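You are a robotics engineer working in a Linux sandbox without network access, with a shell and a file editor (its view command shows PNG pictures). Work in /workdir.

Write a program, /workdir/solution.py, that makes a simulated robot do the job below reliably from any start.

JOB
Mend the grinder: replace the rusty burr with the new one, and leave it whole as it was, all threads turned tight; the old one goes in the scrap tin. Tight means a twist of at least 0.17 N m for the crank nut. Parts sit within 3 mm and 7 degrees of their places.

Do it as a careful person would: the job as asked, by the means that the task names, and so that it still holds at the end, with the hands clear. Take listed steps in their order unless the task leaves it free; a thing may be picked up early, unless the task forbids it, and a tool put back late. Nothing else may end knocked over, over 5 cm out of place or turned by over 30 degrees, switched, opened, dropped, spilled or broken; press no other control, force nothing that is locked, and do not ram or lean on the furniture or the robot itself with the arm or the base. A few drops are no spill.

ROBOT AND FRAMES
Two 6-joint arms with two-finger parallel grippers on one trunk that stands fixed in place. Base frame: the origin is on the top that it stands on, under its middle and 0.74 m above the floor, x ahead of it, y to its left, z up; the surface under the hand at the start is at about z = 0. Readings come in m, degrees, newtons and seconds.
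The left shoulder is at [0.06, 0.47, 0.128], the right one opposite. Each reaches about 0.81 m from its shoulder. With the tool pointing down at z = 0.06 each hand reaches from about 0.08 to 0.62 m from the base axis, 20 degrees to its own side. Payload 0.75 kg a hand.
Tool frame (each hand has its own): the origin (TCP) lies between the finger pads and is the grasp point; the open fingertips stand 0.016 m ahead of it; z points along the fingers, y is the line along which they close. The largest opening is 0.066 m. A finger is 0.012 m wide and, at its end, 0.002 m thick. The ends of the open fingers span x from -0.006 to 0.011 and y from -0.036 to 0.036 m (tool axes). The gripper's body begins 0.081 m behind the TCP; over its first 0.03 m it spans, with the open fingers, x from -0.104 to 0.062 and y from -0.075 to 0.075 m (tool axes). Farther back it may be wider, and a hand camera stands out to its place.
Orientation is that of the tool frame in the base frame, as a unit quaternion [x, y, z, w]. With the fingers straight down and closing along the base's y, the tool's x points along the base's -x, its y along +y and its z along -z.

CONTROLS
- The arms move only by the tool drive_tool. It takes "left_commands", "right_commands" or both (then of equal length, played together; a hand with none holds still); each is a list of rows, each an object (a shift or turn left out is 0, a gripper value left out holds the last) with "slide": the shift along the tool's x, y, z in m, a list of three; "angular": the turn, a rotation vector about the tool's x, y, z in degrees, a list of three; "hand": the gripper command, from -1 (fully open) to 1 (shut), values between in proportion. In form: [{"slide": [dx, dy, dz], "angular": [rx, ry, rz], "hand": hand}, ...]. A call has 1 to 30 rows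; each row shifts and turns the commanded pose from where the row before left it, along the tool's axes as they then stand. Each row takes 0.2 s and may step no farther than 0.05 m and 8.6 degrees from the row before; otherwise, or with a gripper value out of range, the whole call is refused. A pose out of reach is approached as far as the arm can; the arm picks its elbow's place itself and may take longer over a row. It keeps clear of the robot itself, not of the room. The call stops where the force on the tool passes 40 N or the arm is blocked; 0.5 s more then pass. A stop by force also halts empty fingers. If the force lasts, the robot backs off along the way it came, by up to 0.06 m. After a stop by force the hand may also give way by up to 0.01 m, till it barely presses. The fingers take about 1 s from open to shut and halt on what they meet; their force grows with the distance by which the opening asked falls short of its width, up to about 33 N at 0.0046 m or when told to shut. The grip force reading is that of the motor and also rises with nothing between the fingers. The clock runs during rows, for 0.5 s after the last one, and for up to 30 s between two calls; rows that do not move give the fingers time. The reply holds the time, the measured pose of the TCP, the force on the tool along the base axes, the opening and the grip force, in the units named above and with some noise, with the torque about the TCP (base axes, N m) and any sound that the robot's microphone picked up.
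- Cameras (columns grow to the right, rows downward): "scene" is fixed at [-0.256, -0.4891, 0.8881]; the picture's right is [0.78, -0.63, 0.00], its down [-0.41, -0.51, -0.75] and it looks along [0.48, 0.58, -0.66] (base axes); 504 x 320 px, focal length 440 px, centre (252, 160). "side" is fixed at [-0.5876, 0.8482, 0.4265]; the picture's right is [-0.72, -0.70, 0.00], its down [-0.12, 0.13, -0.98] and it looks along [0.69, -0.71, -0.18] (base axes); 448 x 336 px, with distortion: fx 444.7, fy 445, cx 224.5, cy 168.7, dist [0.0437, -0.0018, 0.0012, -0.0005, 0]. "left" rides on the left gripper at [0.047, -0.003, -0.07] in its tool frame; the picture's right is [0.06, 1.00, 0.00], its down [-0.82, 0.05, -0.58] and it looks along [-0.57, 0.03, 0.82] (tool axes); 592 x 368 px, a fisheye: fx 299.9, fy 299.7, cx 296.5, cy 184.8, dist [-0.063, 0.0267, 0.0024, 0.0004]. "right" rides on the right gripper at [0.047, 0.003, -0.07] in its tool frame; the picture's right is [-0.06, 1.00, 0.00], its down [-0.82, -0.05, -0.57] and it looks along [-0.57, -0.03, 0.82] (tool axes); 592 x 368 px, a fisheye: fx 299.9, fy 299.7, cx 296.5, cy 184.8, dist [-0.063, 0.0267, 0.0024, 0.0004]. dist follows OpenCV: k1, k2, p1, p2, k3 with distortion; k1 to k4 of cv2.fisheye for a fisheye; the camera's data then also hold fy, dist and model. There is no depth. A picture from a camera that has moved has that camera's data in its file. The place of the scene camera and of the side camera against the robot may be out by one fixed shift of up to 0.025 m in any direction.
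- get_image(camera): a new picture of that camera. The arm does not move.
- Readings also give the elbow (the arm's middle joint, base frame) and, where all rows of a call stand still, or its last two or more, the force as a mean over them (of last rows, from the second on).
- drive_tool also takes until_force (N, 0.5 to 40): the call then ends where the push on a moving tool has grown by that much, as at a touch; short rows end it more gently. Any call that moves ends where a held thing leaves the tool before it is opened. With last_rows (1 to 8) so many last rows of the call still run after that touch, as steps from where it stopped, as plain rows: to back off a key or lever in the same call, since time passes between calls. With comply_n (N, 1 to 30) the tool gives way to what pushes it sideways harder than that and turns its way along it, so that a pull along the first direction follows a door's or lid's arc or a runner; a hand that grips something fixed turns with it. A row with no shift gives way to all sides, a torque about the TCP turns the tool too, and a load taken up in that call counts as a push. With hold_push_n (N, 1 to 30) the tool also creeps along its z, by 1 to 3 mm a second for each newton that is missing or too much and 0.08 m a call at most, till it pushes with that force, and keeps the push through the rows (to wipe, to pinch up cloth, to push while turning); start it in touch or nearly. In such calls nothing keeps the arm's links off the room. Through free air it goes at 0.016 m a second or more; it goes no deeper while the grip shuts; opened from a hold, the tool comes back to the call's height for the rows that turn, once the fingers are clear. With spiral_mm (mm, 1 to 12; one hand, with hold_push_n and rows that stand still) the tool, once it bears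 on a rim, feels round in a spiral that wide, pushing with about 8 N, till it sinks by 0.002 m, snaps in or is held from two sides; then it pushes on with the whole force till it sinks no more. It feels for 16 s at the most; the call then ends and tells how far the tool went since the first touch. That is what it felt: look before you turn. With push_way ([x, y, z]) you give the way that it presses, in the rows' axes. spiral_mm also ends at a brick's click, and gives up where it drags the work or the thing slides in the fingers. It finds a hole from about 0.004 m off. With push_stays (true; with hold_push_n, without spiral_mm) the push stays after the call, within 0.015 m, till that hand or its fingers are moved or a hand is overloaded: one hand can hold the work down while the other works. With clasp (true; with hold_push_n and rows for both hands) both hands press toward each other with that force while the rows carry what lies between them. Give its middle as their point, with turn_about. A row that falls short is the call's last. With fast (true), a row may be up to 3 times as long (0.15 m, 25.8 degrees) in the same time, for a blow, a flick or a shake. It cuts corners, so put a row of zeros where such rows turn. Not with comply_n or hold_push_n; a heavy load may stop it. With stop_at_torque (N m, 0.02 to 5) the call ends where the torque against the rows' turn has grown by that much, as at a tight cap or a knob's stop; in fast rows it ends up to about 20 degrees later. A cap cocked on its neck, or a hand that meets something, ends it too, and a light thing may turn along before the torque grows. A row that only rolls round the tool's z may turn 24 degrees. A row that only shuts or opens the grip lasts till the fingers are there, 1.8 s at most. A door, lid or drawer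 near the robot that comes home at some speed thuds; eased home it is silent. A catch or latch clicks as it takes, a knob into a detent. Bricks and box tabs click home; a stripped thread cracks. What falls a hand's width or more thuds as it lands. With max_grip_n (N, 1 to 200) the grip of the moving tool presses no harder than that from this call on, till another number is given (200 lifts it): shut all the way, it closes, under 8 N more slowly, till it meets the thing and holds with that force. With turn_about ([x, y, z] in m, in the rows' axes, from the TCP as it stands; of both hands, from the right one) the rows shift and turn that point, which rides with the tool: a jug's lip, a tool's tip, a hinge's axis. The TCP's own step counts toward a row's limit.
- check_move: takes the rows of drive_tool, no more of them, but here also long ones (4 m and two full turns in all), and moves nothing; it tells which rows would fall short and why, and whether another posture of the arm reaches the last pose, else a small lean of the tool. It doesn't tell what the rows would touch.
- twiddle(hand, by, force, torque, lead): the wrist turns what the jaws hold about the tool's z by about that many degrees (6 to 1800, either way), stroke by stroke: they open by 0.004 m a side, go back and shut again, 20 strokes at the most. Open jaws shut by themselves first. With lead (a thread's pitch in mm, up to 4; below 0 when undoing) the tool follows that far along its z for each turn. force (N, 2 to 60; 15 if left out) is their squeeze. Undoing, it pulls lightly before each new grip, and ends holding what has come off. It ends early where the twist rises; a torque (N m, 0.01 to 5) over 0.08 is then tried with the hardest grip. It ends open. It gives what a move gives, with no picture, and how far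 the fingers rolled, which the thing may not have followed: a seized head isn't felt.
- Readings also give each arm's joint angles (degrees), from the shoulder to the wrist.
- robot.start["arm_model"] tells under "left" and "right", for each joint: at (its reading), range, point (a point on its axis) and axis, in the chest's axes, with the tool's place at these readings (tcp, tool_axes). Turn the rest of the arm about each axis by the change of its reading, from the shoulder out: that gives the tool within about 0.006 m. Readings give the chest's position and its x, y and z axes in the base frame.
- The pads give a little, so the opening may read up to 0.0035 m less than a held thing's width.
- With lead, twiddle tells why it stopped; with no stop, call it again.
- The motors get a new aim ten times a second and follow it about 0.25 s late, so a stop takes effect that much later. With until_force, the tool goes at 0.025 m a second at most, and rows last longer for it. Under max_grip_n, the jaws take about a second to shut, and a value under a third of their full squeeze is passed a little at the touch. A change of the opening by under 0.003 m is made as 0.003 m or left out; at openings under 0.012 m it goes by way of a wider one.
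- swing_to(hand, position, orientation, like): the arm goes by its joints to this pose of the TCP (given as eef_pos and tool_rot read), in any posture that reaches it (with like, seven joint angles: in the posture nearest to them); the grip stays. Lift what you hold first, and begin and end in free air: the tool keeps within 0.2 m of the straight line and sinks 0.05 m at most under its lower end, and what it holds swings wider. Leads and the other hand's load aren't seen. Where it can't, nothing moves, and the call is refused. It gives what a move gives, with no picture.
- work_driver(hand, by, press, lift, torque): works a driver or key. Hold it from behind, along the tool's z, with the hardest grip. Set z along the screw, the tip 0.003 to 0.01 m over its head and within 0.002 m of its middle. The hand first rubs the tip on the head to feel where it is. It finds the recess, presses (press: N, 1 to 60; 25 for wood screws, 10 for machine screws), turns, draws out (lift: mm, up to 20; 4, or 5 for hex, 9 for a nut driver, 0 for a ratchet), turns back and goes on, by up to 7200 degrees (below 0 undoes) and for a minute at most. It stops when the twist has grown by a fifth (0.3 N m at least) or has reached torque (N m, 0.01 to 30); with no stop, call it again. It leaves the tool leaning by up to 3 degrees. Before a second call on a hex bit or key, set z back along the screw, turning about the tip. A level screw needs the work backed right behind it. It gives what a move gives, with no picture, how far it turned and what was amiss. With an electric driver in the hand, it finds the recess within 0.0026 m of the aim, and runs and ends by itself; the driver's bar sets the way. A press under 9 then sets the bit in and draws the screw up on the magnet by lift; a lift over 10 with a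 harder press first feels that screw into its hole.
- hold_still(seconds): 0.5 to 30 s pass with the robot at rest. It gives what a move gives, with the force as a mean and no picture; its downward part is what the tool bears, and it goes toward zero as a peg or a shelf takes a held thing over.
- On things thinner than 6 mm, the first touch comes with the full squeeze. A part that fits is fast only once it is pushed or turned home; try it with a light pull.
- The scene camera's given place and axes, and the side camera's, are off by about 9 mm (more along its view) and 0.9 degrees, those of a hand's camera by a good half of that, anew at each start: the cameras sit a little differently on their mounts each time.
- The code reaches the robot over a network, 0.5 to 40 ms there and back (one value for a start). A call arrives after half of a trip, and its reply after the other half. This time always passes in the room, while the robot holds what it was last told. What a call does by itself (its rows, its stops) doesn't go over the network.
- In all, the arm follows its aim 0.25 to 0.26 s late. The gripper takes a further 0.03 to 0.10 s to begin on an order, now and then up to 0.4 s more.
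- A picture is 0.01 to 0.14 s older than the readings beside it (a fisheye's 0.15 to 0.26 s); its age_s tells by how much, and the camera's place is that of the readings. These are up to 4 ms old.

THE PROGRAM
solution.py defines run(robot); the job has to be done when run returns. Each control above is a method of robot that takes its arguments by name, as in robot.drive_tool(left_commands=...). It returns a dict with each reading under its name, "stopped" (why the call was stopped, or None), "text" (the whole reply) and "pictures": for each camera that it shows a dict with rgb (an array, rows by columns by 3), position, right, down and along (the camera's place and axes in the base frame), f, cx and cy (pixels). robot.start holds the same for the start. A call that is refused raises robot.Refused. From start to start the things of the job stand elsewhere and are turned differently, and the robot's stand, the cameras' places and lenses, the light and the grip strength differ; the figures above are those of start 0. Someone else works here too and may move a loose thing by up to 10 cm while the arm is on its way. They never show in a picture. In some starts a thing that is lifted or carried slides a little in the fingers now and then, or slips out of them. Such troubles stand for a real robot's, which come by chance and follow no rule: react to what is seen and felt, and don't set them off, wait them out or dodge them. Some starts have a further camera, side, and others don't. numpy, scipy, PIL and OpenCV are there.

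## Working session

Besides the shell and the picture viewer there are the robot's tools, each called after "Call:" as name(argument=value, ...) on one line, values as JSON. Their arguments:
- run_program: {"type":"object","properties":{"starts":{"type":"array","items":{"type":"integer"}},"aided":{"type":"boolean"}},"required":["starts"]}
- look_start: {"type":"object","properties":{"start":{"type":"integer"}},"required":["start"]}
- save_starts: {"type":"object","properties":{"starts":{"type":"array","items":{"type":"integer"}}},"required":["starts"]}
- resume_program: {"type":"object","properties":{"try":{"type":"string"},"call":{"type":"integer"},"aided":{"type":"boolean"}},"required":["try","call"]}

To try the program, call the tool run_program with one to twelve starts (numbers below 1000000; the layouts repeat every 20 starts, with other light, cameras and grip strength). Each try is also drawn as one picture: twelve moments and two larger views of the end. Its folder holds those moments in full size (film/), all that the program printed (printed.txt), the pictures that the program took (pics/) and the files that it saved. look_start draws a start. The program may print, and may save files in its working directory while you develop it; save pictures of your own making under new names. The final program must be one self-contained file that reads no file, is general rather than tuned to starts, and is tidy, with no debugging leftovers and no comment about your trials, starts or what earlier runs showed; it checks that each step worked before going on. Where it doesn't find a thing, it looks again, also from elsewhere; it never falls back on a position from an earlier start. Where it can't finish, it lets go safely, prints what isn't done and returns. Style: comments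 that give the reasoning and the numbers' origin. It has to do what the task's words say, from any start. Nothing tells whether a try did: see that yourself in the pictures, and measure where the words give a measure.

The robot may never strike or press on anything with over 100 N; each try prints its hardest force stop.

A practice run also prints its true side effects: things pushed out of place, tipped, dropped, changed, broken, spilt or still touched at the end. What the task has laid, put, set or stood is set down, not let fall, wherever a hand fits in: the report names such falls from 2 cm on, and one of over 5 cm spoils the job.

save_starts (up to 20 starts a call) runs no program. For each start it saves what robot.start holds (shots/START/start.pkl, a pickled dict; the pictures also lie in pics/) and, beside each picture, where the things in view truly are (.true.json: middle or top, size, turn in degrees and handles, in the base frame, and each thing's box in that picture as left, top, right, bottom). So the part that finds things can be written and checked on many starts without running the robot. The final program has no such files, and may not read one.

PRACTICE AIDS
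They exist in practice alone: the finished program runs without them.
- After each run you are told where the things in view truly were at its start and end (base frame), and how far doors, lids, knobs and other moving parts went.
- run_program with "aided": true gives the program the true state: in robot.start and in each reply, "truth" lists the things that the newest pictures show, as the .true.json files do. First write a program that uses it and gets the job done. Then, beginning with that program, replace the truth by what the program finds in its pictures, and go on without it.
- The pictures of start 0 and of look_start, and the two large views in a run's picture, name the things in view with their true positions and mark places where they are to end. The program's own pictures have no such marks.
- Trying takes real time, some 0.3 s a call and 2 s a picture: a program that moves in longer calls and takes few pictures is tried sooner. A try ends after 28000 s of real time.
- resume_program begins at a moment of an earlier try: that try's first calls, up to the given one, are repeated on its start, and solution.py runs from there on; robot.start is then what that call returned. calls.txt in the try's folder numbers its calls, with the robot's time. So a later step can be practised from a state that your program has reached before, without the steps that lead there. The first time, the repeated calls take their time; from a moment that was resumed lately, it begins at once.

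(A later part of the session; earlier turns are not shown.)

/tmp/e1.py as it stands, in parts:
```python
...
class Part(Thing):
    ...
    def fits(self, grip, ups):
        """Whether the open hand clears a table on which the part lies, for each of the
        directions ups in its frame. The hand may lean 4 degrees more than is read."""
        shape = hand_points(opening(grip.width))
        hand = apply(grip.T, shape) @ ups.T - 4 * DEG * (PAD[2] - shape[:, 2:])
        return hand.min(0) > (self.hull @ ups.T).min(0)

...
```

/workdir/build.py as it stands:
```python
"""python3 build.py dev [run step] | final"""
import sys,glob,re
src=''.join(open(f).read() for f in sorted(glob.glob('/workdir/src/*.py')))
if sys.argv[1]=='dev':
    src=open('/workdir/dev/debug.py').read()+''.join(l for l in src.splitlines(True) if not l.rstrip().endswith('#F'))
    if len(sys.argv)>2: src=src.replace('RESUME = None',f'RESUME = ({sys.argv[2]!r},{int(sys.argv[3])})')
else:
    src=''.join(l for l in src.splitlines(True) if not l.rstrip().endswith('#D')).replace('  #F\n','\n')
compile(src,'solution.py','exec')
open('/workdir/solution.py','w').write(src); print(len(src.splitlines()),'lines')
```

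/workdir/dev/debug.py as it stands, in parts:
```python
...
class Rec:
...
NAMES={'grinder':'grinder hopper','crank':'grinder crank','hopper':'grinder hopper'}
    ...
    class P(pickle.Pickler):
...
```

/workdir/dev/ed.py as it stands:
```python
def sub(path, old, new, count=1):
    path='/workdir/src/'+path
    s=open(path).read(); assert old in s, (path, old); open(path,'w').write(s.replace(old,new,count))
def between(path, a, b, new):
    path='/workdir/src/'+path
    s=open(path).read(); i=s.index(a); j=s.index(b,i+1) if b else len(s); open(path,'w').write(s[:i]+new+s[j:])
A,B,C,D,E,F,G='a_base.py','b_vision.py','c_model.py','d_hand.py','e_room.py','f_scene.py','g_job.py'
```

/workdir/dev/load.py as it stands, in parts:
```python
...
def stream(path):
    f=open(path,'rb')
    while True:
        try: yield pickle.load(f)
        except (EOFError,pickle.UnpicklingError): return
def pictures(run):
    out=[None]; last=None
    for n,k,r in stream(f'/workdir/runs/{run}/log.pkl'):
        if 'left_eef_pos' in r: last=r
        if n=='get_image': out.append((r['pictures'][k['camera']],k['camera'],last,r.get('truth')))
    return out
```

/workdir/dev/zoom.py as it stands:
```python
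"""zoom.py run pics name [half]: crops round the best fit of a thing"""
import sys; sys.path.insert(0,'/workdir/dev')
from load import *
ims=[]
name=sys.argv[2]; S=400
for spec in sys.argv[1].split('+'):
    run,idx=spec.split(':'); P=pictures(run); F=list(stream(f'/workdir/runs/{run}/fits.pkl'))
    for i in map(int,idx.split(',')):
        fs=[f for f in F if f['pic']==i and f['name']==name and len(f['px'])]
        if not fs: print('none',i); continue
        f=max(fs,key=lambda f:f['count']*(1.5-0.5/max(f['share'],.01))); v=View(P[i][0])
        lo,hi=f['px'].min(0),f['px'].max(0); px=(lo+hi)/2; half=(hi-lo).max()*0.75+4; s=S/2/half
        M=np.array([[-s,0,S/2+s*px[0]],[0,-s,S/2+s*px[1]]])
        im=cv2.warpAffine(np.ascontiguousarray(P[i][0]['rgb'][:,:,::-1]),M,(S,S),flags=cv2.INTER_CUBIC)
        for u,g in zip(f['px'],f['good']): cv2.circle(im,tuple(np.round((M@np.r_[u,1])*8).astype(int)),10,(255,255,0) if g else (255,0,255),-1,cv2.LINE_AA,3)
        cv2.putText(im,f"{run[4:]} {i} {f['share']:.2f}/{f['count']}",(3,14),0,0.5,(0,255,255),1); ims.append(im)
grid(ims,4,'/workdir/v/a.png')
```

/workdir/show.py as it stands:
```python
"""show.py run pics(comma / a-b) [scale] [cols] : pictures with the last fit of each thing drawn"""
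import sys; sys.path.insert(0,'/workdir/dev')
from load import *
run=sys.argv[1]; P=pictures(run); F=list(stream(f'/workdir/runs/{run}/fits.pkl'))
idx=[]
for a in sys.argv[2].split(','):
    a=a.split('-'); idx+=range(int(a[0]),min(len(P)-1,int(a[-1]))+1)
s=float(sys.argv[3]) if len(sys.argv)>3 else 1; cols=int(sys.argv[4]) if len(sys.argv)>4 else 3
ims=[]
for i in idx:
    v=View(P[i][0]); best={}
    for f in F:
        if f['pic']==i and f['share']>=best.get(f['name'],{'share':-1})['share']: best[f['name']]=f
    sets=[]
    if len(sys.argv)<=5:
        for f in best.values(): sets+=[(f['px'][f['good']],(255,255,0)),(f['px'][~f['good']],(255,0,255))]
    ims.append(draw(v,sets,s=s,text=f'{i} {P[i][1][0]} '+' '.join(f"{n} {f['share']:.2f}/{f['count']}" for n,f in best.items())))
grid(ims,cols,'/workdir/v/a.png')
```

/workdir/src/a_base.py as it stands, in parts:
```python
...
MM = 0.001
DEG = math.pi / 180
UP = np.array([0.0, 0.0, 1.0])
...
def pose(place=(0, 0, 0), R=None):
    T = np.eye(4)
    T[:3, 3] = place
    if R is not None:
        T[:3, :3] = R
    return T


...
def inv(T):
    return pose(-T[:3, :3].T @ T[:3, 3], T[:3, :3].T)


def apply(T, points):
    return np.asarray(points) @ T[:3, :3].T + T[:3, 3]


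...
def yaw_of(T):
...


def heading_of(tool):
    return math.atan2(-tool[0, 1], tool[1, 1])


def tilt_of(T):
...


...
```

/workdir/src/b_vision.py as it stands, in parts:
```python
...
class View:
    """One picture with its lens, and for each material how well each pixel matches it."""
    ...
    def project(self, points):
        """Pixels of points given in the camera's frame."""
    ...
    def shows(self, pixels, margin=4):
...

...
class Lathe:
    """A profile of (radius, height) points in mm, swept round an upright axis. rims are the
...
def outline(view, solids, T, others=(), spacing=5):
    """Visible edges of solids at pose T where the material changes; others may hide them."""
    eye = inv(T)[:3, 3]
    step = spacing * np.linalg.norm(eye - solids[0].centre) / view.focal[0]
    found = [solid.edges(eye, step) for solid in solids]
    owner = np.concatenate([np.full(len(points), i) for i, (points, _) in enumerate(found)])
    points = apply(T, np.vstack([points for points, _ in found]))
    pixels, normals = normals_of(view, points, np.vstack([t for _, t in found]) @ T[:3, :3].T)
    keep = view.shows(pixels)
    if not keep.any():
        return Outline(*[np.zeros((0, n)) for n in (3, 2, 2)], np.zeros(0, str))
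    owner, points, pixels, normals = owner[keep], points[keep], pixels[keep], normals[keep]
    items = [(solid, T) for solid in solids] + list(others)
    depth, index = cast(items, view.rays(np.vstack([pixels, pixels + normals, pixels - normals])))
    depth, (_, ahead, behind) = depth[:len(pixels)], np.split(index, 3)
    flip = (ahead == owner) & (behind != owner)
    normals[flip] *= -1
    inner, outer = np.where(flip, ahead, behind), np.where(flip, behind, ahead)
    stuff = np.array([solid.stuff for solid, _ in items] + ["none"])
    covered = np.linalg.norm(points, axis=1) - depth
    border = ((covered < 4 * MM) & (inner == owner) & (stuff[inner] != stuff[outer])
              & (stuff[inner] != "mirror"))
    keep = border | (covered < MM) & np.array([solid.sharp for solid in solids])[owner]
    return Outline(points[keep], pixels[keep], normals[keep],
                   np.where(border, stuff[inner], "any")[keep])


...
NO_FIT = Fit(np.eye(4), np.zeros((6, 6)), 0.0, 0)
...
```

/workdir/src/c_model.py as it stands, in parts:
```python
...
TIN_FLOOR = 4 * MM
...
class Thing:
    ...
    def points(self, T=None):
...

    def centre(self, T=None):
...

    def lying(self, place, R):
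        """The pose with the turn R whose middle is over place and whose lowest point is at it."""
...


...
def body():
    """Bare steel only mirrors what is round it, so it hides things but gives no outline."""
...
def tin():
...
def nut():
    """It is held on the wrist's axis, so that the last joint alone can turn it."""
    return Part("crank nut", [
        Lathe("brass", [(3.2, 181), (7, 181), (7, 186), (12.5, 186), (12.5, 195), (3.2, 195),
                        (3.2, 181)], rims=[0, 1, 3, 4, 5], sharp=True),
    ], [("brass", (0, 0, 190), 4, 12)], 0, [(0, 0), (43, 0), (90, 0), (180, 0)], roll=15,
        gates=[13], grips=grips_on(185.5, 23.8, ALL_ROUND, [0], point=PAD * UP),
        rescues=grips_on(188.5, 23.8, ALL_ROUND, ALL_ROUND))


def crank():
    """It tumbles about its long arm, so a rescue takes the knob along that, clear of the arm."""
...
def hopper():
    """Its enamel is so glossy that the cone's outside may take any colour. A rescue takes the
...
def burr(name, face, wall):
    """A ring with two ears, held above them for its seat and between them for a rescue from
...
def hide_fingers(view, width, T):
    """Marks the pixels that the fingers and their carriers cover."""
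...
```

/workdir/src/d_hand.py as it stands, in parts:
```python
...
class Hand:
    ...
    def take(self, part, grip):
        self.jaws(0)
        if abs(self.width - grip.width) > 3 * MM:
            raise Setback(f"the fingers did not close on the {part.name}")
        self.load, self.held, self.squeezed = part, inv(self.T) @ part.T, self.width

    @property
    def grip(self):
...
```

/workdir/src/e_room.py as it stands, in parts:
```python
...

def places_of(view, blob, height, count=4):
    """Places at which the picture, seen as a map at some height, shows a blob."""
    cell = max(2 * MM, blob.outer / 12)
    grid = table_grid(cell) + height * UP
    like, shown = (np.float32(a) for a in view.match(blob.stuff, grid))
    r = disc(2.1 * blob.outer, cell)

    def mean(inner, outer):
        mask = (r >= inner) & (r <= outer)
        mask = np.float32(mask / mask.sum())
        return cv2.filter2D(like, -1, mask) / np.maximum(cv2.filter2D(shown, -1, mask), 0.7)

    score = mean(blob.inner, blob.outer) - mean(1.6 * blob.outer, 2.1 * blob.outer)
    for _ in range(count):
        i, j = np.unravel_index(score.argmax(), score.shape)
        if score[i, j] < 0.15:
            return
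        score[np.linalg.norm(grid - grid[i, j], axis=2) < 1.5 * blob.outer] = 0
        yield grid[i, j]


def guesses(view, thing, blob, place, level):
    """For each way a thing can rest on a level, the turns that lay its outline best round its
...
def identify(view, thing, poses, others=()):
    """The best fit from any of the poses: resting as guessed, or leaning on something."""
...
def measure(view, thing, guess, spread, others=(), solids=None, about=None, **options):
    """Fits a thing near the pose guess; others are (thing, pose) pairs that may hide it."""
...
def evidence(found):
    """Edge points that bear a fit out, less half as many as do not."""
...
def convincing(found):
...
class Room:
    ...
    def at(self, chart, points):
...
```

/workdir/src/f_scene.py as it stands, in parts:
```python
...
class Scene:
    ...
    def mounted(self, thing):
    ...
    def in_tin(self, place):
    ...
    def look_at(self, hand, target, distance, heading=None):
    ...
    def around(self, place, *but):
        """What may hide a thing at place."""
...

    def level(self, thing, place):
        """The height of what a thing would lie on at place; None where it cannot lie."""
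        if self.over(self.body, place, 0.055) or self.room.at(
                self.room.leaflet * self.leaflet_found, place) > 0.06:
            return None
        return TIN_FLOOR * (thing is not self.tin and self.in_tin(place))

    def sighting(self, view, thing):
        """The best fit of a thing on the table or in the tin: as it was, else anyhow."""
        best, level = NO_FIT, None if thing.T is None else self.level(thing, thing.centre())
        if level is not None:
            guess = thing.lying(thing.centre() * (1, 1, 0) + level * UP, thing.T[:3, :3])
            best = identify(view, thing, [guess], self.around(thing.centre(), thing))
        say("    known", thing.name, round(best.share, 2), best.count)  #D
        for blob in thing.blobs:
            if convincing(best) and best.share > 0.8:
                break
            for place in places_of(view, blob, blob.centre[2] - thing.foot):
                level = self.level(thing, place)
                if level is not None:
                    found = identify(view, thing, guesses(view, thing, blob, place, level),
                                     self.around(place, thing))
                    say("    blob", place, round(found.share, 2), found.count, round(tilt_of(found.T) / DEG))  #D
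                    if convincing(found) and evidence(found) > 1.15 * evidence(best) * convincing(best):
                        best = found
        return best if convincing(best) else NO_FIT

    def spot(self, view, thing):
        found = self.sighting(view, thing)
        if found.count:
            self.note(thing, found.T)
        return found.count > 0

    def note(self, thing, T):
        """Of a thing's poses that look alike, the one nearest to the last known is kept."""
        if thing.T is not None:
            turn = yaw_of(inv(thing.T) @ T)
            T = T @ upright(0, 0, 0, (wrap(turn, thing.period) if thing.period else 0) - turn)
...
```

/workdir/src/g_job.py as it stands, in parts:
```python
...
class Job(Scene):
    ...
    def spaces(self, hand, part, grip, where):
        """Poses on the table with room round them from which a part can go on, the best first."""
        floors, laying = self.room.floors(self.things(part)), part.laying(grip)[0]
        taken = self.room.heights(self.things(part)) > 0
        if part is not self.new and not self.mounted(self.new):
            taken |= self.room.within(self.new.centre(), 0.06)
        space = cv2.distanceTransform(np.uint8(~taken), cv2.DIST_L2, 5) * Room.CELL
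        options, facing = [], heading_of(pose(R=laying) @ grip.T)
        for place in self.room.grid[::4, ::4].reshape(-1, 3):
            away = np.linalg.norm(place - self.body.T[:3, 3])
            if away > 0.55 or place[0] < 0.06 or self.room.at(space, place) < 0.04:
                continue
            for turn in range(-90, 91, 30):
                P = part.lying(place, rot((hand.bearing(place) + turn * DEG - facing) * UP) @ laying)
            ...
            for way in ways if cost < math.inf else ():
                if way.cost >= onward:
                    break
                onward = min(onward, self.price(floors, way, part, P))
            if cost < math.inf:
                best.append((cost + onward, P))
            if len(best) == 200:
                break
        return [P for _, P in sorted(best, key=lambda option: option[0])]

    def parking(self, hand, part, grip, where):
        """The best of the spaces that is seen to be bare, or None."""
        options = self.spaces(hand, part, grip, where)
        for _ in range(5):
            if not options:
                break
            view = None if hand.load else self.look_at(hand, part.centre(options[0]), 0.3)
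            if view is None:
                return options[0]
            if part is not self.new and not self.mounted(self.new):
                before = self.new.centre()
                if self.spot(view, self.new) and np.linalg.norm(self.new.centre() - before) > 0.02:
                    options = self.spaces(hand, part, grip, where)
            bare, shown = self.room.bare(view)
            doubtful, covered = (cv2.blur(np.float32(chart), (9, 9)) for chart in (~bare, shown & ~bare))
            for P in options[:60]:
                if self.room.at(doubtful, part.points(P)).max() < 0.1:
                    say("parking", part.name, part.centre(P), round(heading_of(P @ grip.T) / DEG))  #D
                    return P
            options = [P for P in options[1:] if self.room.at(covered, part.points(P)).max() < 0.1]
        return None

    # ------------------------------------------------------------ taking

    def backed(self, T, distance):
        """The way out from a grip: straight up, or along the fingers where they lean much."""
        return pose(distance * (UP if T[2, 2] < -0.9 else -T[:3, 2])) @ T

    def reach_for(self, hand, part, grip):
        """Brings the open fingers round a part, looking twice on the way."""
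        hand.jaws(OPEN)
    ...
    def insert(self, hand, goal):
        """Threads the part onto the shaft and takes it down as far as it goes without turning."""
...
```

View /workdir/v/a.png

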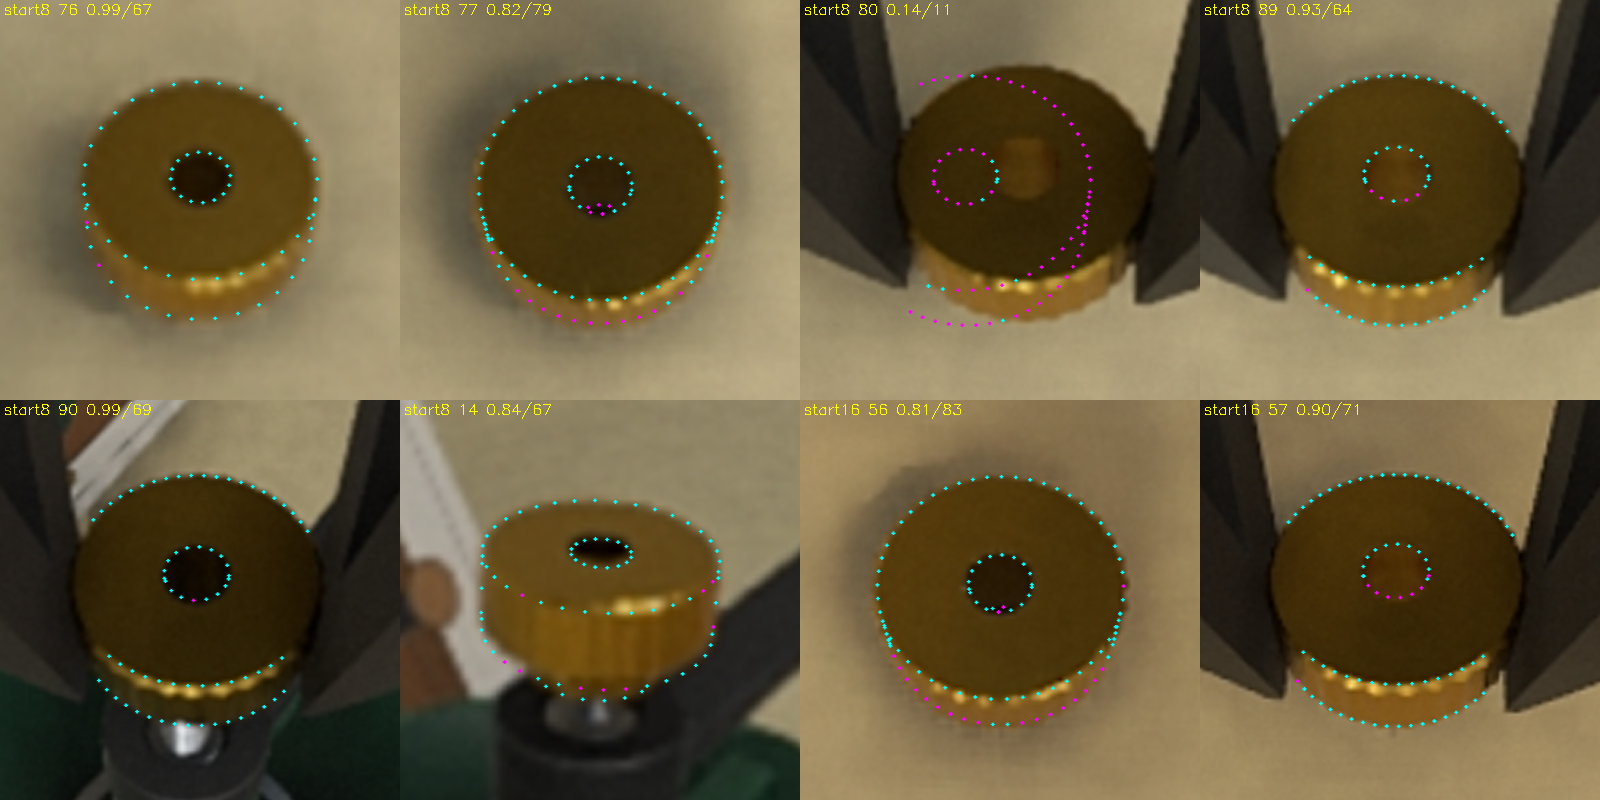

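```bash
cd /workdir; grep -n -A6 "def nut" src_v1/c_model.py; cat > /tmp/nz.py <<'EOF'
import sys; sys.path.insert(0,'/workdir/dev')
from load import *
data=[]
for run in sorted(glob.glob('/workdir/runs/024_*')):
    run=run.split('/')[-1]; P=pictures(run); F=[f for f in stream(f'/workdir/runs/{run}/fits.pkl') if f['name']=='crank nut' and f['share']>0.7]
    seen=set()
    for f in F:
        if f['pic'] in seen: continue
        seen.add(f['pic']); t=[t for t in P[f['pic']][3] if t['name']=='crank nut']
        if not t: continue
        v=View(P[f['pic']][0]); v.T=f['cam']; T=f['cam']@f['T']
        c=np.array(t[0]['centre'])
        if c[2]<0.01: data.append((run,f['pic'],v,T,c))
print(t)
for prof,rims in [([(3.2,181),(7,181),(7,186),(12.5,186),(12.5,195),(3.2,195),(3.2,181)],[0,1,3,4,5]),
   ([(3.2,181),(7,181),(7,186),(12.5,186),(12.5,194.3),(12,195),(3.2,195),(3.2,181)],[0,1,3,5,6]),
   ([(3.2,181),(7,181),(7,186),(12.2,186),(12.2,195),(3.2,195),(3.2,181)],[0,1,3,4,5]),
   ([(3.2,181),(7,181),(7,186),(12.4,186.3),(12.4,194.5),(12,195),(3.2,195),(3.2,181)],[0,1,3,5,6]),
   ([(3.2,181),(7,181),(7,186),(12.1,186),(12.1,195),(3.2,195),(3.2,181)],[0,1,3,4,5]),
   ]:
    th=nut(); th.solids=[Lathe('brass',prof,rims=rims,sharp=True)]
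    out=[]
    for run,i,v,T,c in data:
        g=th.lying(th.centre(T)*(1,1,0),np.eye(3))
        f=measure(v,th,g,(8,8,3,.6,.6,10),about=inv(g)@pose(th.centre(g)),shift=18)
        f2=measure(v,th,f.T,(8,8,30,.6,.6,10),about=inv(g)@pose(th.centre(g)))
        out.append((np.linalg.norm(v.T[:3,3]-c)*1000,(th.centre(f.T)-c)[2]*1000,(th.centre(f2.T)-c)[2]*1000,f.share))
    out=np.array(out); o=np.argsort(out[:,0]); print(out[o].T)
EOF
python3 /tmp/nz.py
```

```text
74:def nut():
75-    return Part("crank nut", [
76-        Lathe("brass", [(7.1, 181), (7.1, 186.7), (12.5, 186.7), (12.5, 195), (0, 195)],
77-              rims=[0, 2, 3]),
78-    ], ("brass", (0, 0, 192), 4, 12), None, None, pad=185.5, width=23.8, gates=[13],
79-        grips=[(turn, 0, 0) for turn in range(0, 360, 15)])
80-
[{'name': 'crank nut', 'centre': [0.295, 0.1, 0.189], 'size': [0.025, 0.025, 0.014], 'yaw': 102.0, 'tilt': 0, 'foot_top_z': [0.182, 0.196]}]
[[108.77 119.61 122.57 123.76 124.7  164.77 176.24 181.84 182.02 186.49 196.1  198.66 199.61 199.93 200.58 201.13 201.23]
 [ -3.16  -3.38  -2.65  -3.35  -4.09  -2.67  -2.76  -2.91  -3.63  -4.45  -4.52  -3.43  -3.89  -3.1   -3.61  -1.68  -4.4 ]
 [ -3.26  -3.57  -2.83  -3.42  -4.36  -3.21  -3.43  -3.76  -4.6   -6.32  -7.15  -4.97  -5.83  -4.77  -6.56  -3.54  -6.64]
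 [  0.8    0.89   0.78   0.84   0.79   1.     0.96   0.96   0.99   0.95   0.9    0.97   0.95   0.94   0.94   0.92   0.98]]
[[108.77 119.61 122.57 123.76 124.7  164.77 176.24 181.84 182.02 186.49 196.1  198.66 199.61 199.93 200.58 201.13 201.23]
 [ -0.15   0.07  -0.31   0.57   0.08  -0.6    0.15  -0.58  -1.72  -1.32  -1.41  -0.88  -1.33  -0.62  -0.72   1.69  -1.5 ]
 [ -0.14   0.06  -0.35   0.55   0.08  -0.68   0.14  -0.71  -2.06  -1.65  -1.97  -1.36  -1.92  -0.88  -1.27   2.22  -2.28]
 [  0.74   0.82   0.75   0.81   0.78   0.97   0.94   0.97   0.96   0.94   0.89   0.91   0.94   0.88   0.86   0.94   0.91]]
[[108.77 119.61 122.57 123.76 124.7  164.77 176.24 181.84 182.02 186.49 196.1  198.66 199.61 199.93 200.58 201.13 201.23]
 [ -1.03  -1.1   -0.32  -0.81  -1.57  -0.1   -0.12  -0.35  -0.95  -1.94  -2.07  -0.72  -1.34  -0.45  -1.51   0.54  -1.79]
 [ -0.99  -1.04  -0.33  -0.77  -1.69  -0.12  -0.08  -0.56  -1.06  -2.56  -3.12  -1.02  -1.85  -0.75  -2.75   0.39  -2.44]
 [  0.79   0.87   0.79   0.84   0.78   1.     0.96   0.94   0.99   0.97   0.89   0.97   0.94   0.94   0.89   0.92   0.95]]
[[108.77 119.61 122.57 123.76 124.7  164.77 176.24 181.84 182.02 186.49 196.1  198.66 199.61 199.93 200.58 201.13 201.23]
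 [  0.07   0.21  -0.07   0.63   0.11   0.04   0.59   0.08  -0.8   -0.8   -1.09  -0.37  -0.76  -0.06  -0.16   1.18  -1.08]
 [  0.07   0.19  -0.03   0.63   0.09   0.09   0.89   0.1   -0.96  -1.09  -1.5   -0.51  -0.94  -0.13  -0.61   3.08  -1.45]
 [  0.73   0.81   0.73   0.79   0.79   0.99   0.94   0.96   0.95   0.96   0.88   0.94   0.96   0.91   0.92   0.91   0.95]]
[[108.77 119.61 122.57 123.76 124.7  164.77 176.24 181.84 182.02 186.49 196.1  198.66 199.61 199.93 200.58 201.13 201.23]
 [ -0.27  -0.24   0.45   0.1   -0.79   0.71   0.82   0.45   0.    -1.08  -1.23   0.18  -0.31   0.25  -0.77   0.56  -0.84]
 [ -0.18  -0.24   0.47   0.07  -0.87   0.94   1.03   0.54   0.01  -1.37  -1.66   0.38  -0.45   0.53  -1.13   0.77  -1.09]
 [  0.79   0.88   0.79   0.85   0.81   0.99   0.97   0.96   0.99   0.97   0.88   0.98   0.95   0.92   0.88   0.92   0.92]]
```

```bash
cd /workdir; python3 dev/zoom.py 024_start10:11,17,36+024_start18:17,23,30+024_start8:38+024_start6:23 "new burr"; cp v/a.png v/b.png; python3 show.py 024_start10 3-11 0.9 3 x
```

```text
(no output)
```

View /workdir/v/b.png

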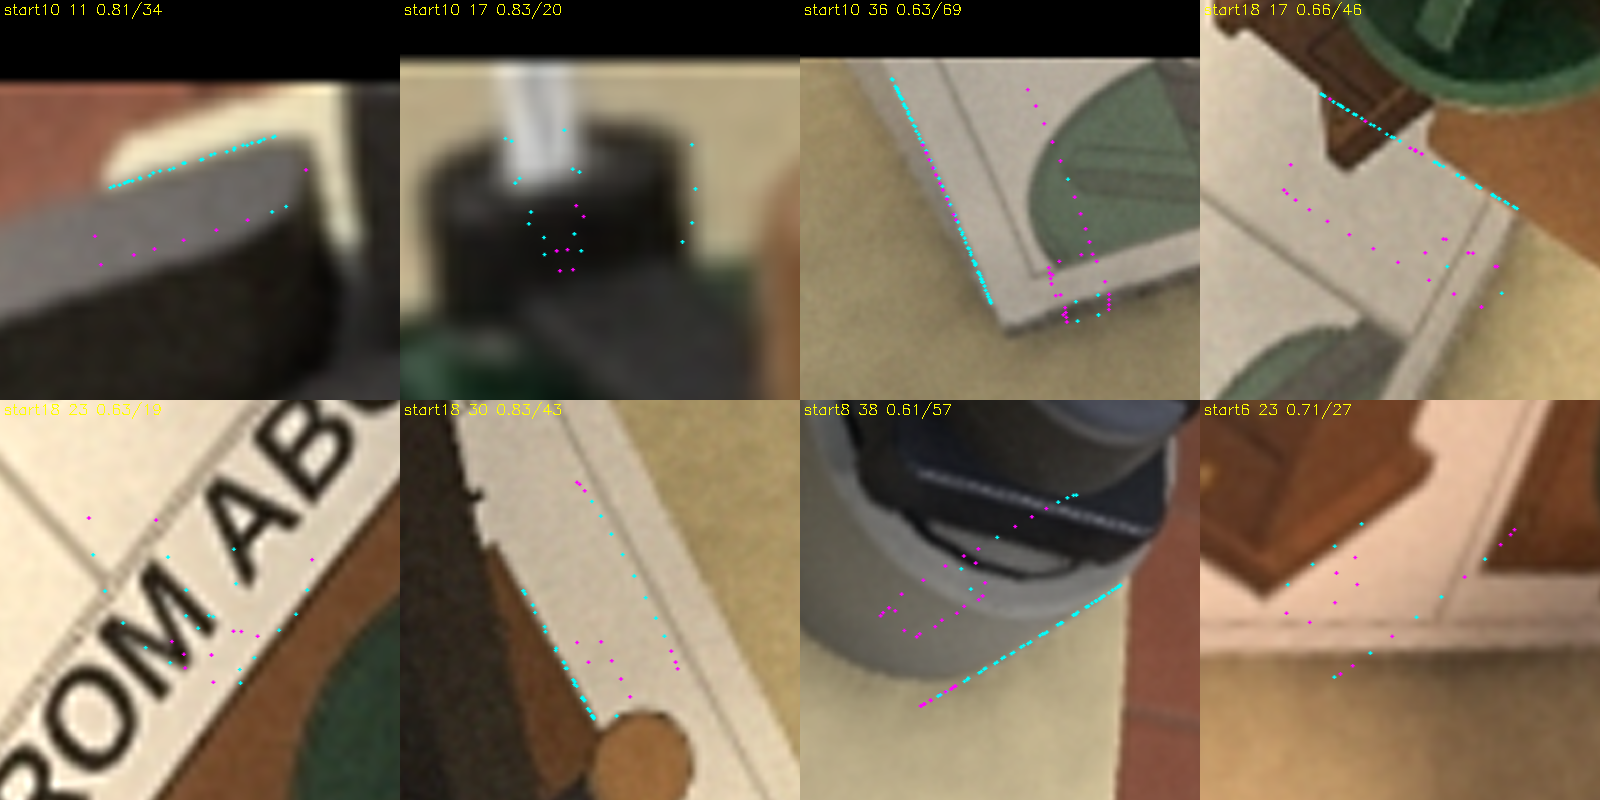

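View /workdir/v/a.png

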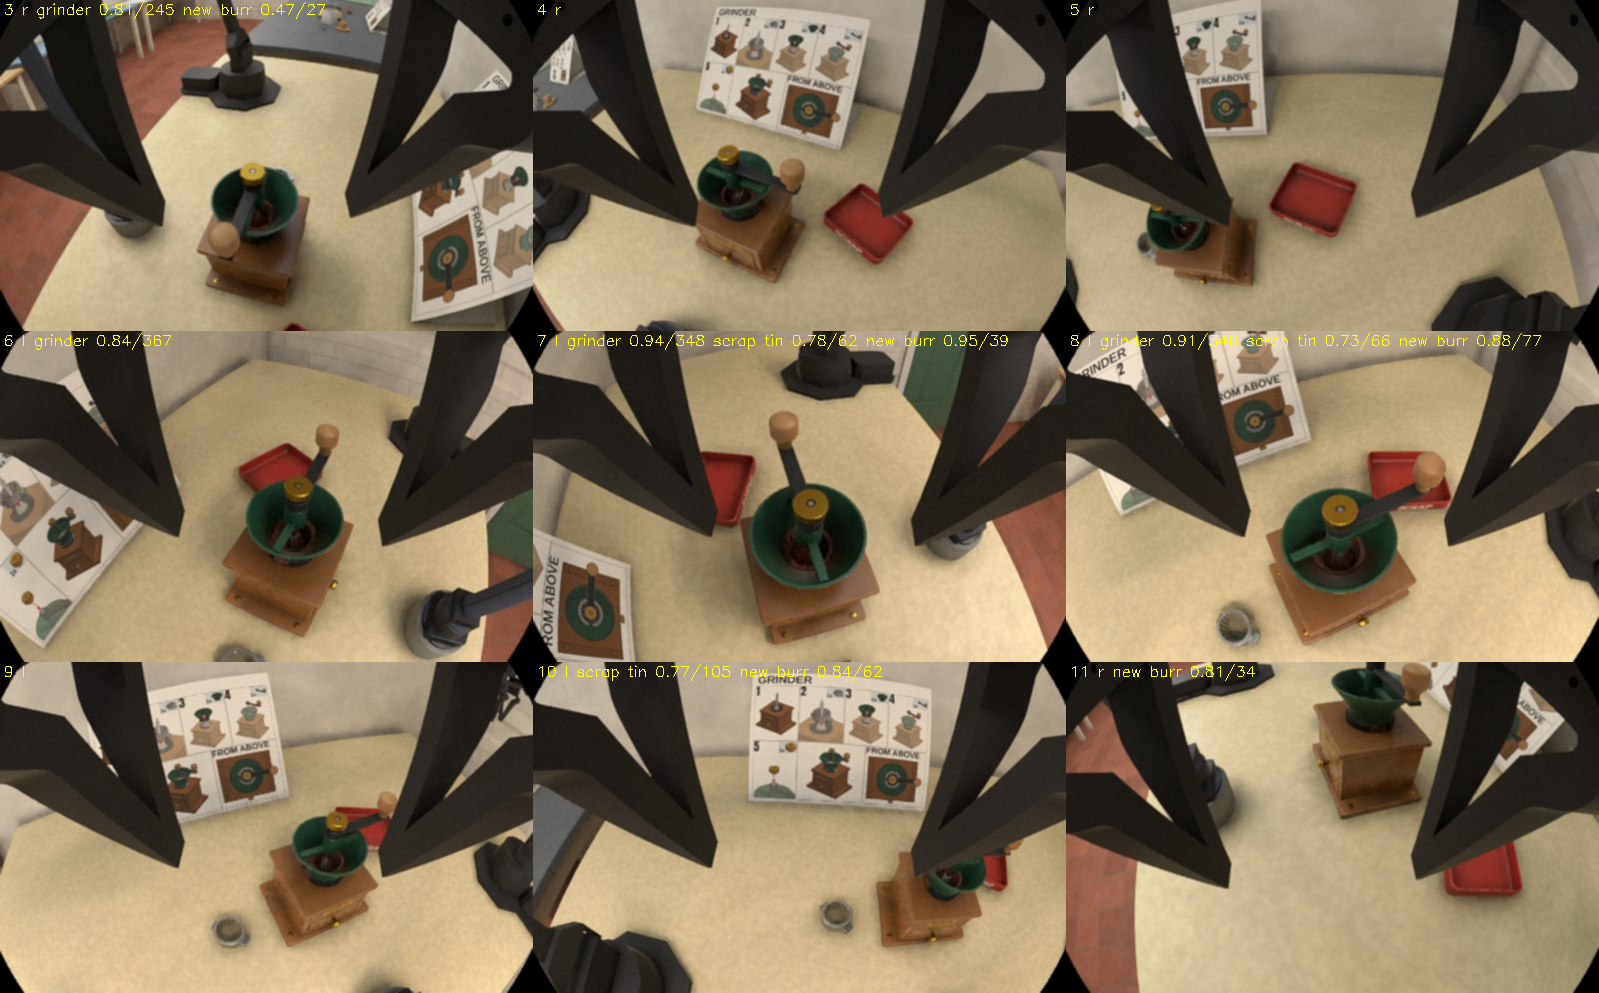

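```bash
cd /workdir; cat > /tmp/e4.py <<'EOF'
import sys; sys.path.insert(0,'/workdir/dev')
from ed import *
sub(C,"(7, 186), (12.5, 186), (12.5, 195), (3.2, 195),","(7, 186), (12.1, 186), (12.1, 195), (3.2, 195),")
sub(B,'''    keep = border | (covered < MM) & np.array([solid.sharp for solid in solids])[owner]
''','''    crease = (covered < MM) & np.array([solid.sharp for solid in solids])[owner]
    keep = np.r_[np.flatnonzero(border), np.flatnonzero(crease)]
    # Edges that are seen one upon another count once.
    keep = keep[np.unique(pixels[keep] // 3 @ (1, 1000), return_index=True)[1]]
''')
sub(E,"score = mean(blob.inner, blob.outer) - mean(1.6 * blob.outer, 2.1 * blob.outer)","score = mean(blob.inner, blob.outer) - 1.5 * mean(1.6 * blob.outer, 2.1 * blob.outer)")
between(F,"    def level(self","    def spot(self",'''    def sighting(self, view, thing):
        """The best fit of a thing on the table or in the tin: as it was, else anyhow."""
        heights, eye = self.room.heights([self.body], self.leaflet_found), view.T[:3, 3]

        def in_sight(place):
            sight = np.linspace(place, eye, 60)
            return (np.linalg.norm(place - eye) < 0.6
                    and (self.room.at(heights, sight) < sight[:, 2] + 0.03).all())

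        def level(place):
            return TIN_FLOOR * (thing is not self.tin and self.in_tin(place))

        best = NO_FIT
        if thing.T is not None and not self.mounted(thing):
            place = thing.centre()
            guess = thing.lying(place * (1, 1, 0) + level(place) * UP, thing.T[:3, :3])
            best = identify(view, thing, [guess], self.around(place, thing))
        say("    known", thing.name, round(best.share, 2), best.count)  #D
        for blob in thing.blobs:
            if convincing(best) and best.share > 0.8:
                break
            for place in filter(in_sight, places_of(view, blob, blob.centre[2] - thing.foot)):
                found = identify(view, thing, guesses(view, thing, blob, place, level(place)),
                                 self.around(place, thing))
                say("    blob", place, round(found.share, 2), found.count, round(tilt_of(found.T) / DEG))  #D
                if convincing(found) and evidence(found) > 1.15 * evidence(best) * convincing(best):
                    best = found
        return best if convincing(best) else NO_FIT

''')
sub(F,"self.room.heights([self.body], self.leaflet_found)","self.room.heights([self.body])")
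sub(E,"def places_of(view, blob, height, count=4):","def places_of(view, blob, height, count=6):")
between(G,"            if part is not self.new and not self.mounted(self.new):\n                before","            bare, shown","")
between(G,"        return [P for _, P in sorted(best","    # ------------------------------------------------------------ taking",'''        return sorted(best, key=lambda option: option[0])

    def parking(self, hand, part, grip, where):
        """One of the best spaces that is seen to be bare, or None. A load would hide it."""
        options = self.spaces(hand, part, grip, where)
        for _ in range(5):
            if not options:
                break
            least, best = options[0]
            view = None if hand.load else self.look_at(hand, part.centre(best), 0.3)
            if view is None:
                return best
            bare, shown = self.room.bare(view)
            doubtful, covered = (cv2.blur(np.float32(chart), (9, 9)) for chart in (~bare, shown & ~bare))
            for cost, P in options:
                if cost < least + 0.6 and self.room.at(doubtful, part.points(P)).max() < 0.1:
                    say("parking", part.name, part.centre(P), round(heading_of(P @ grip.T) / DEG), round(least, 2), round(cost, 2))  #D
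                    return P
            options = [(cost, P) for cost, P in options[1:]
                       if self.room.at(covered, part.points(P)).max() < 0.1]
        return None

''')
sub(D,'''        self.load, self.held, self.squeezed = part, inv(self.T) @ part.T, self.width
''','''        # The fingers have pushed it to the middle between them.
        held = inv(self.T) @ part.T
        self.load, self.squeezed = part, self.width
        self.held = pose((0, -(held @ grip.T)[1, 3], 0)) @ held
''')
EOF
python3 /tmp/e4.py; python3 build.py dev
cat > dev/spottest.py <<'EOF'
"""false and true sightings of each loose thing in all pictures of some runs"""
import sys,time; sys.path.insert(0,'/workdir/dev')
from load import *
from multiprocessing import Pool
cv2.setNumThreads(1)
say=lambda *a:None
import load; load.say=say
def loadjob(run,k):
    class U(pickle.Unpickler):
        def persistent_load(p,i): return None if i=='robot' else getattr(load,i[6:])
    n,old=U(open(f'/workdir/runs/{run}/ck{k}.pkl','rb')).load()
    for a,b in zip(old.everything,[body(),tin(),nut(),crank(),hopper(),burr("rusty burr", "rust", "rust"), burr("new burr", "steel", "mirror")]):
        T,seen=a.T,a.seen; a.__dict__.update(b.__dict__); a.T,a.seen=T,seen
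    return old
def one(run):
    job=loadjob(run,1); P=pictures(run); cams={}
    for f in stream(f'/workdir/runs/{run}/fits.pkl'): cams[f['pic']]=f['cam']
    out=[]
    for i in sorted(cams)[:int(sys.argv[3])]:
        if i==0: continue
        v=View(P[i][0]); v.T=cams[i]; h=job.hands[P[i][1]=='right']; hide_fingers(v,P[i][2][P[i][1]+'_gripper_width'],inv(h.eye))
        for th in [t for t in job.everything if t.name in sys.argv[2].split(',')]:
            keep=th.T; th.T=None; f=job.sighting(v,th); th.T=keep
            t=[t for t in P[i][3] if t['name']==NAMES.get(th.name,th.name)]
            c=np.array(t[0].get('centre',t[0].get('top'))) if t else None
            if f.count:
                ok=c is not None and np.linalg.norm((th.centre(f.T)-c)[:2])<0.03
                out.append(f"{run} {i} {th.name} {'ok ' if ok else 'FALSE'} {th.centre(f.T)} tilt {tilt_of(f.T)/DEG:.0f} yaw {yaw_of(f.T)/DEG:.0f}/{t[0]['yaw']+90 if t else 0} {f.share:.2f}/{f.count} d {np.linalg.norm(v.T[:3,3]-th.centre(f.T)):.2f}")
            elif c is not None and c[2]<0.06 and v.shows(v.project(apply(inv(v.T),c))[None],15)[0]: out.append(f"{run} {i} {th.name} missed d {np.linalg.norm(v.T[:3,3]-c):.2f}")
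    return out
if __name__=='__main__':
    for o in Pool(2).map(one,[r.split('/')[-1] for r in sorted(glob.glob('/workdir/runs/'+sys.argv[1]))],1): print('\n'.join(o))
EOF
time OMP_NUM_THREADS=1 python3 dev/spottest.py '024_*' 'new burr' 36
```

```text
1978 lines
024_start10 1 new burr missed d 0.49
024_start10 2 new burr ok  [0.24 0.14 0.01] tilt 0 yaw -0/-48.0 0.75/18 d 0.49
024_start10 3 new burr missed d 0.51
024_start10 6 new burr ok  [0.23 0.13 0.01] tilt 0 yaw 134/-48.0 0.91/20 d 0.36
024_start10 8 new burr ok  [0.23 0.15 0.01] tilt 0 yaw 132/-48.0 0.87/71 d 0.37
024_start10 10 new burr ok  [0.23 0.15 0.01] tilt 0 yaw 133/-48.0 0.83/59 d 0.44
024_start10 11 new burr missed d 0.52
024_start10 12 new burr ok  [0.23 0.15 0.01] tilt 0 yaw 132/-48.0 0.61/28 d 0.36
024_start10 13 new burr ok  [0.23 0.15 0.01] tilt 0 yaw 53/-48.0 0.75/40 d 0.34
024_start10 17 new burr missed d 0.56
024_start10 18 new burr ok  [0.23 0.15 0.01] tilt 176 yaw 41/-48.0 0.79/33 d 0.42
024_start10 19 new burr missed d 0.33
024_start10 20 new burr FALSE [ 0.51 -0.06  0.03] tilt 98 yaw -92/-48.0 0.59/17 d 0.37
024_start10 22 new burr FALSE [0.5  0.03 0.03] tilt 108 yaw 85/-48.0 0.56/18 d 0.50
024_start10 23 new burr missed d 0.41
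024_start10 24 new burr ok  [0.23 0.15 0.01] tilt 0 yaw 14/-48.0 0.70/19 d 0.38
024_start10 25 new burr missed d 0.31
024_start10 26 new burr missed d 0.37
024_start10 27 new burr FALSE [ 0.53 -0.07  0.03] tilt 91 yaw 46/-48.0 0.65/28 d 0.19
024_start10 28 new burr missed d 0.34
024_start10 30 new burr ok  [0.23 0.15 0.01] tilt 0 yaw 14/-48.0 0.70/19 d 0.38
024_start10 31 new burr missed d 0.28
024_start10 32 new burr ok  [0.23 0.15 0.01] tilt 180 yaw -173/-48.0 0.56/19 d 0.35
024_start16 2 new burr ok  [0.08 0.24 0.01] tilt 0 yaw 108/-77.0 0.97/38 d 0.47
024_start16 6 new burr ok  [0.05 0.24 0.01] tilt 0 yaw 102/-77.0 0.90/43 d 0.52
024_start16 7 new burr ok  [0.07 0.25 0.01] tilt 0 yaw 98/-77.0 0.89/51 d 0.52
024_start16 8 new burr FALSE [0.45 0.01 0.03] tilt 90 yaw -19/-77.0 0.62/25 d 0.39
024_start16 16 new burr FALSE [0.47 0.07 0.03] tilt 85 yaw -47/-77.0 0.66/19 d 0.38
024_start16 27 new burr ok  [0.07 0.24 0.01] tilt 0 yaw 103/-77.0 0.89/86 d 0.33
024_start16 30 new burr FALSE [0.43 0.06 0.02] tilt 96 yaw -126/-77.0 0.56/20 d 0.32
024_start16 35 new burr ok  [0.06 0.25 0.01] tilt 0 yaw 104/-77.0 0.66/49 d 0.40
024_start16 36 new burr ok  [0.07 0.25 0.01] tilt 0 yaw 101/-77.0 0.87/55 d 0.44
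024_start16 39 new burr ok  [0.07 0.24 0.01] tilt 0 yaw 132/-77.0 0.82/155 d 0.17
024_start18 2 new burr missed d 0.46
024_start18 6 new burr FALSE [0.12 0.24 0.01] tilt 8 yaw 162/-13.0 0.65/37 d 0.51
024_start18 7 new burr ok  [0.1  0.26 0.01] tilt 0 yaw 165/-13.0 0.86/54 d 0.46
024_start18 8 new burr ok  [0.1  0.26 0.01] tilt 0 yaw 164/-13.0 0.85/46 d 0.52
024_start18 10 new burr ok  [0.1  0.26 0.01] tilt 0 yaw 149/-13.0 0.61/30 d 0.57
024_start18 11 new burr ok  [0.1  0.26 0.01] tilt 0 yaw 168/-13.0 0.88/35 d 0.32
024_start18 31 new burr ok  [0.1  0.26 0.01] tilt 0 yaw 155/-13.0 0.90/26 d 0.36
024_start19 1 new burr ok  [0.33 0.15 0.01] tilt 0 yaw 23/231.0 0.68/19 d 0.51
024_start19 2 new burr ok  [0.35 0.16 0.01] tilt 180 yaw -92/231.0 0.65/20 d 0.54
024_start19 3 new burr ok  [0.35 0.16 0.01] tilt 180 yaw 119/231.0 0.77/36 d 0.52
024_start19 6 new burr ok  [0.35 0.16 0.01] tilt 0 yaw 48/231.0 0.94/60 d 0.39
024_start19 8 new burr ok  [0.34 0.16 0.01] tilt 0 yaw 51/231.0 0.90/64 d 0.44
024_start19 10 new burr ok  [0.34 0.16 0.01] tilt 0 yaw 46/231.0 0.76/44 d 0.49
024_start19 11 new burr ok  [0.34 0.16 0.01] tilt 0 yaw 50/231.0 0.78/64 d 0.36
024_start19 12 new burr FALSE [ 0.48 -0.04  0.02] tilt 84 yaw 35/231.0 0.56/23 d 0.40
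024_start19 16 new burr FALSE [ 0.49 -0.08  0.03] tilt 93 yaw -90/231.0 0.59/16 d 0.50
024_start19 17 new burr ok  [0.35 0.16 0.01] tilt 3 yaw 47/231.0 0.84/54 d 0.40
024_start19 18 new burr FALSE [ 0.26 -0.29  0.03] tilt 99 yaw -11/231.0 0.72/28 d 0.49
024_start19 22 new burr ok  [0.34 0.16 0.01] tilt 180 yaw -92/231.0 0.80/45 d 0.32
024_start19 29 new burr FALSE [ 0.49 -0.1   0.01] tilt 171 yaw -18/231.0 0.60/18 d 0.43
024_start19 30 new burr ok  [0.34 0.17 0.01] tilt 0 yaw 50/231.0 0.79/62 d 0.40
024_start19 31 new burr ok  [0.34 0.17 0.01] tilt 2 yaw 33/231.0 0.68/48 d 0.31
024_start19 37 new burr ok  [0.34 0.17 0.01] tilt 0 yaw 1/231.0 0.75/126 d 0.16
024_start19 38 new burr ok  [0.34 0.17 0.01] tilt 0 yaw 51/231.0 0.81/151 d 0.18
024_start19 39 new burr ok  [0.34 0.16 0.01] tilt 0 yaw 50/231.0 0.74/129 d 0.18
024_start19 40 new burr ok  [0.34 0.16 0.01] tilt 0 yaw 50/231.0 0.65/160 d 0.12
024_start19 41 new burr FALSE [ 0.5  -0.07  0.02] tilt 90 yaw -171/231.0 0.58/21 d 0.35
024_start6 6 new burr ok  [0.16 0.37 0.01] tilt 3 yaw 89/-88.0 0.75/38 d 0.59
024_start6 7 new burr missed d 0.62
024_start6 8 new burr missed d 0.64
024_start6 10 new burr FALSE [ 0.34 -0.08  0.02] tilt 90 yaw 117/-88.0 0.67/24 d 0.50
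024_start6 12 new burr FALSE [ 0.42 -0.14  0.02] tilt 106 yaw 55/-88.0 0.63/19 d 0.48
024_start6 14 new burr ok  [0.17 0.36 0.01] tilt 0 yaw 88/-88.0 0.76/45 d 0.45
024_start6 18 new burr FALSE [ 0.35 -0.05  0.02] tilt 96 yaw -65/-88.0 0.57/20 d 0.38
024_start6 20 new burr FALSE [ 0.34 -0.09  0.03] tilt 98 yaw -89/-88.0 0.59/20 d 0.35
024_start6 21 new burr FALSE [-0.11 -0.06  0.02] tilt 88 yaw 125/-88.0 0.65/24 d 0.41
024_start6 22 new burr FALSE [0.35 0.06 0.03] tilt 98 yaw -91/-88.0 0.61/19 d 0.36
024_start6 23 new burr FALSE [0.36 0.2  0.03] tilt 88 yaw -19/-88.0 0.63/17 d 0.41
024_start6 24 new burr FALSE [ 0.35 -0.07  0.01] tilt 180 yaw -109/-88.0 0.58/26 d 0.39
024_start6 30 new burr ok  [0.17 0.37 0.01] tilt 0 yaw 90/-88.0 0.77/41 d 0.52
024_start6 31 new burr ok  [0.17 0.37 0.01] tilt 0 yaw 78/-88.0 0.70/43 d 0.44
024_start6 32 new burr ok  [0.17 0.37 0.01] tilt 0 yaw 89/-88.0 0.78/45 d 0.48
024_start6 34 new burr FALSE [ 0.34 -0.07  0.03] tilt 83 yaw 110/-88.0 0.66/19 d 0.34
024_start8 3 new burr ok  [0.28 0.26 0.01] tilt 0 yaw 13/193.0 0.91/62 d 0.44
024_start8 6 new burr missed d 0.56
024_start8 7 new burr ok  [0.28 0.26 0.01] tilt 178 yaw -92/193.0 0.94/30 d 0.50
024_start8 8 new burr missed d 0.52
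024_start8 10 new burr ok  [0.28 0.26 0.01] tilt 176 yaw -162/193.0 0.63/22 d 0.56
024_start8 11 new burr ok  [0.28 0.26 0.01] tilt 0 yaw 12/193.0 0.85/82 d 0.34
024_start8 15 new burr ok  [0.28 0.26 0.01] tilt 0 yaw 12/193.0 0.86/83 d 0.34
024_start8 19 new burr ok  [0.28 0.26 0.01] tilt 0 yaw 12/193.0 0.82/82 d 0.34
024_start8 22 new burr ok  [0.28 0.25 0.01] tilt 0 yaw 26/193.0 0.79/23 d 0.35
024_start8 24 new burr ok  [0.28 0.26 0.01] tilt 1 yaw 29/193.0 0.74/84 d 0.27
024_start8 31 new burr ok  [0.28 0.26 0.01] tilt 0 yaw 12/193.0 0.71/59 d 0.37
024_start8 35 new burr ok  [0.28 0.26 0.01] tilt 178 yaw 66/193.0 0.72/46 d 0.23
024_start8 36 new burr ok  [0.28 0.25 0.01] tilt 0 yaw 13/193.0 0.68/73 d 0.29
024_start8 38 new burr ok  [0.28 0.26 0.01] tilt 0 yaw 11/193.0 0.77/24 d 0.32
024_start8 39 new burr ok  [0.28 0.25 0.01] tilt 0 yaw 10/193.0 0.78/78 d 0.32
real	1m40.823s
user	3m0.016s
sys	0m0.768s
```

```bash
cd /workdir; sed -i 's/^name=sys.argv\[2\]; S=400/name=sys.argv[2]; S=int(sys.argv[3]) if len(sys.argv)>3 else 400/; s/grid(ims,4,/grid(ims,1600\/\/S,/; s/half=(hi-lo).max()\*0.75+4/half=(hi-lo).max()*0.65+4/' dev/zoom.py; python3 dev/zoom.py 024_start16:39,40,41+024_start19:37,38,40+024_start8:62,63,64 "new burr" 530
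```

```text
(no output)
```

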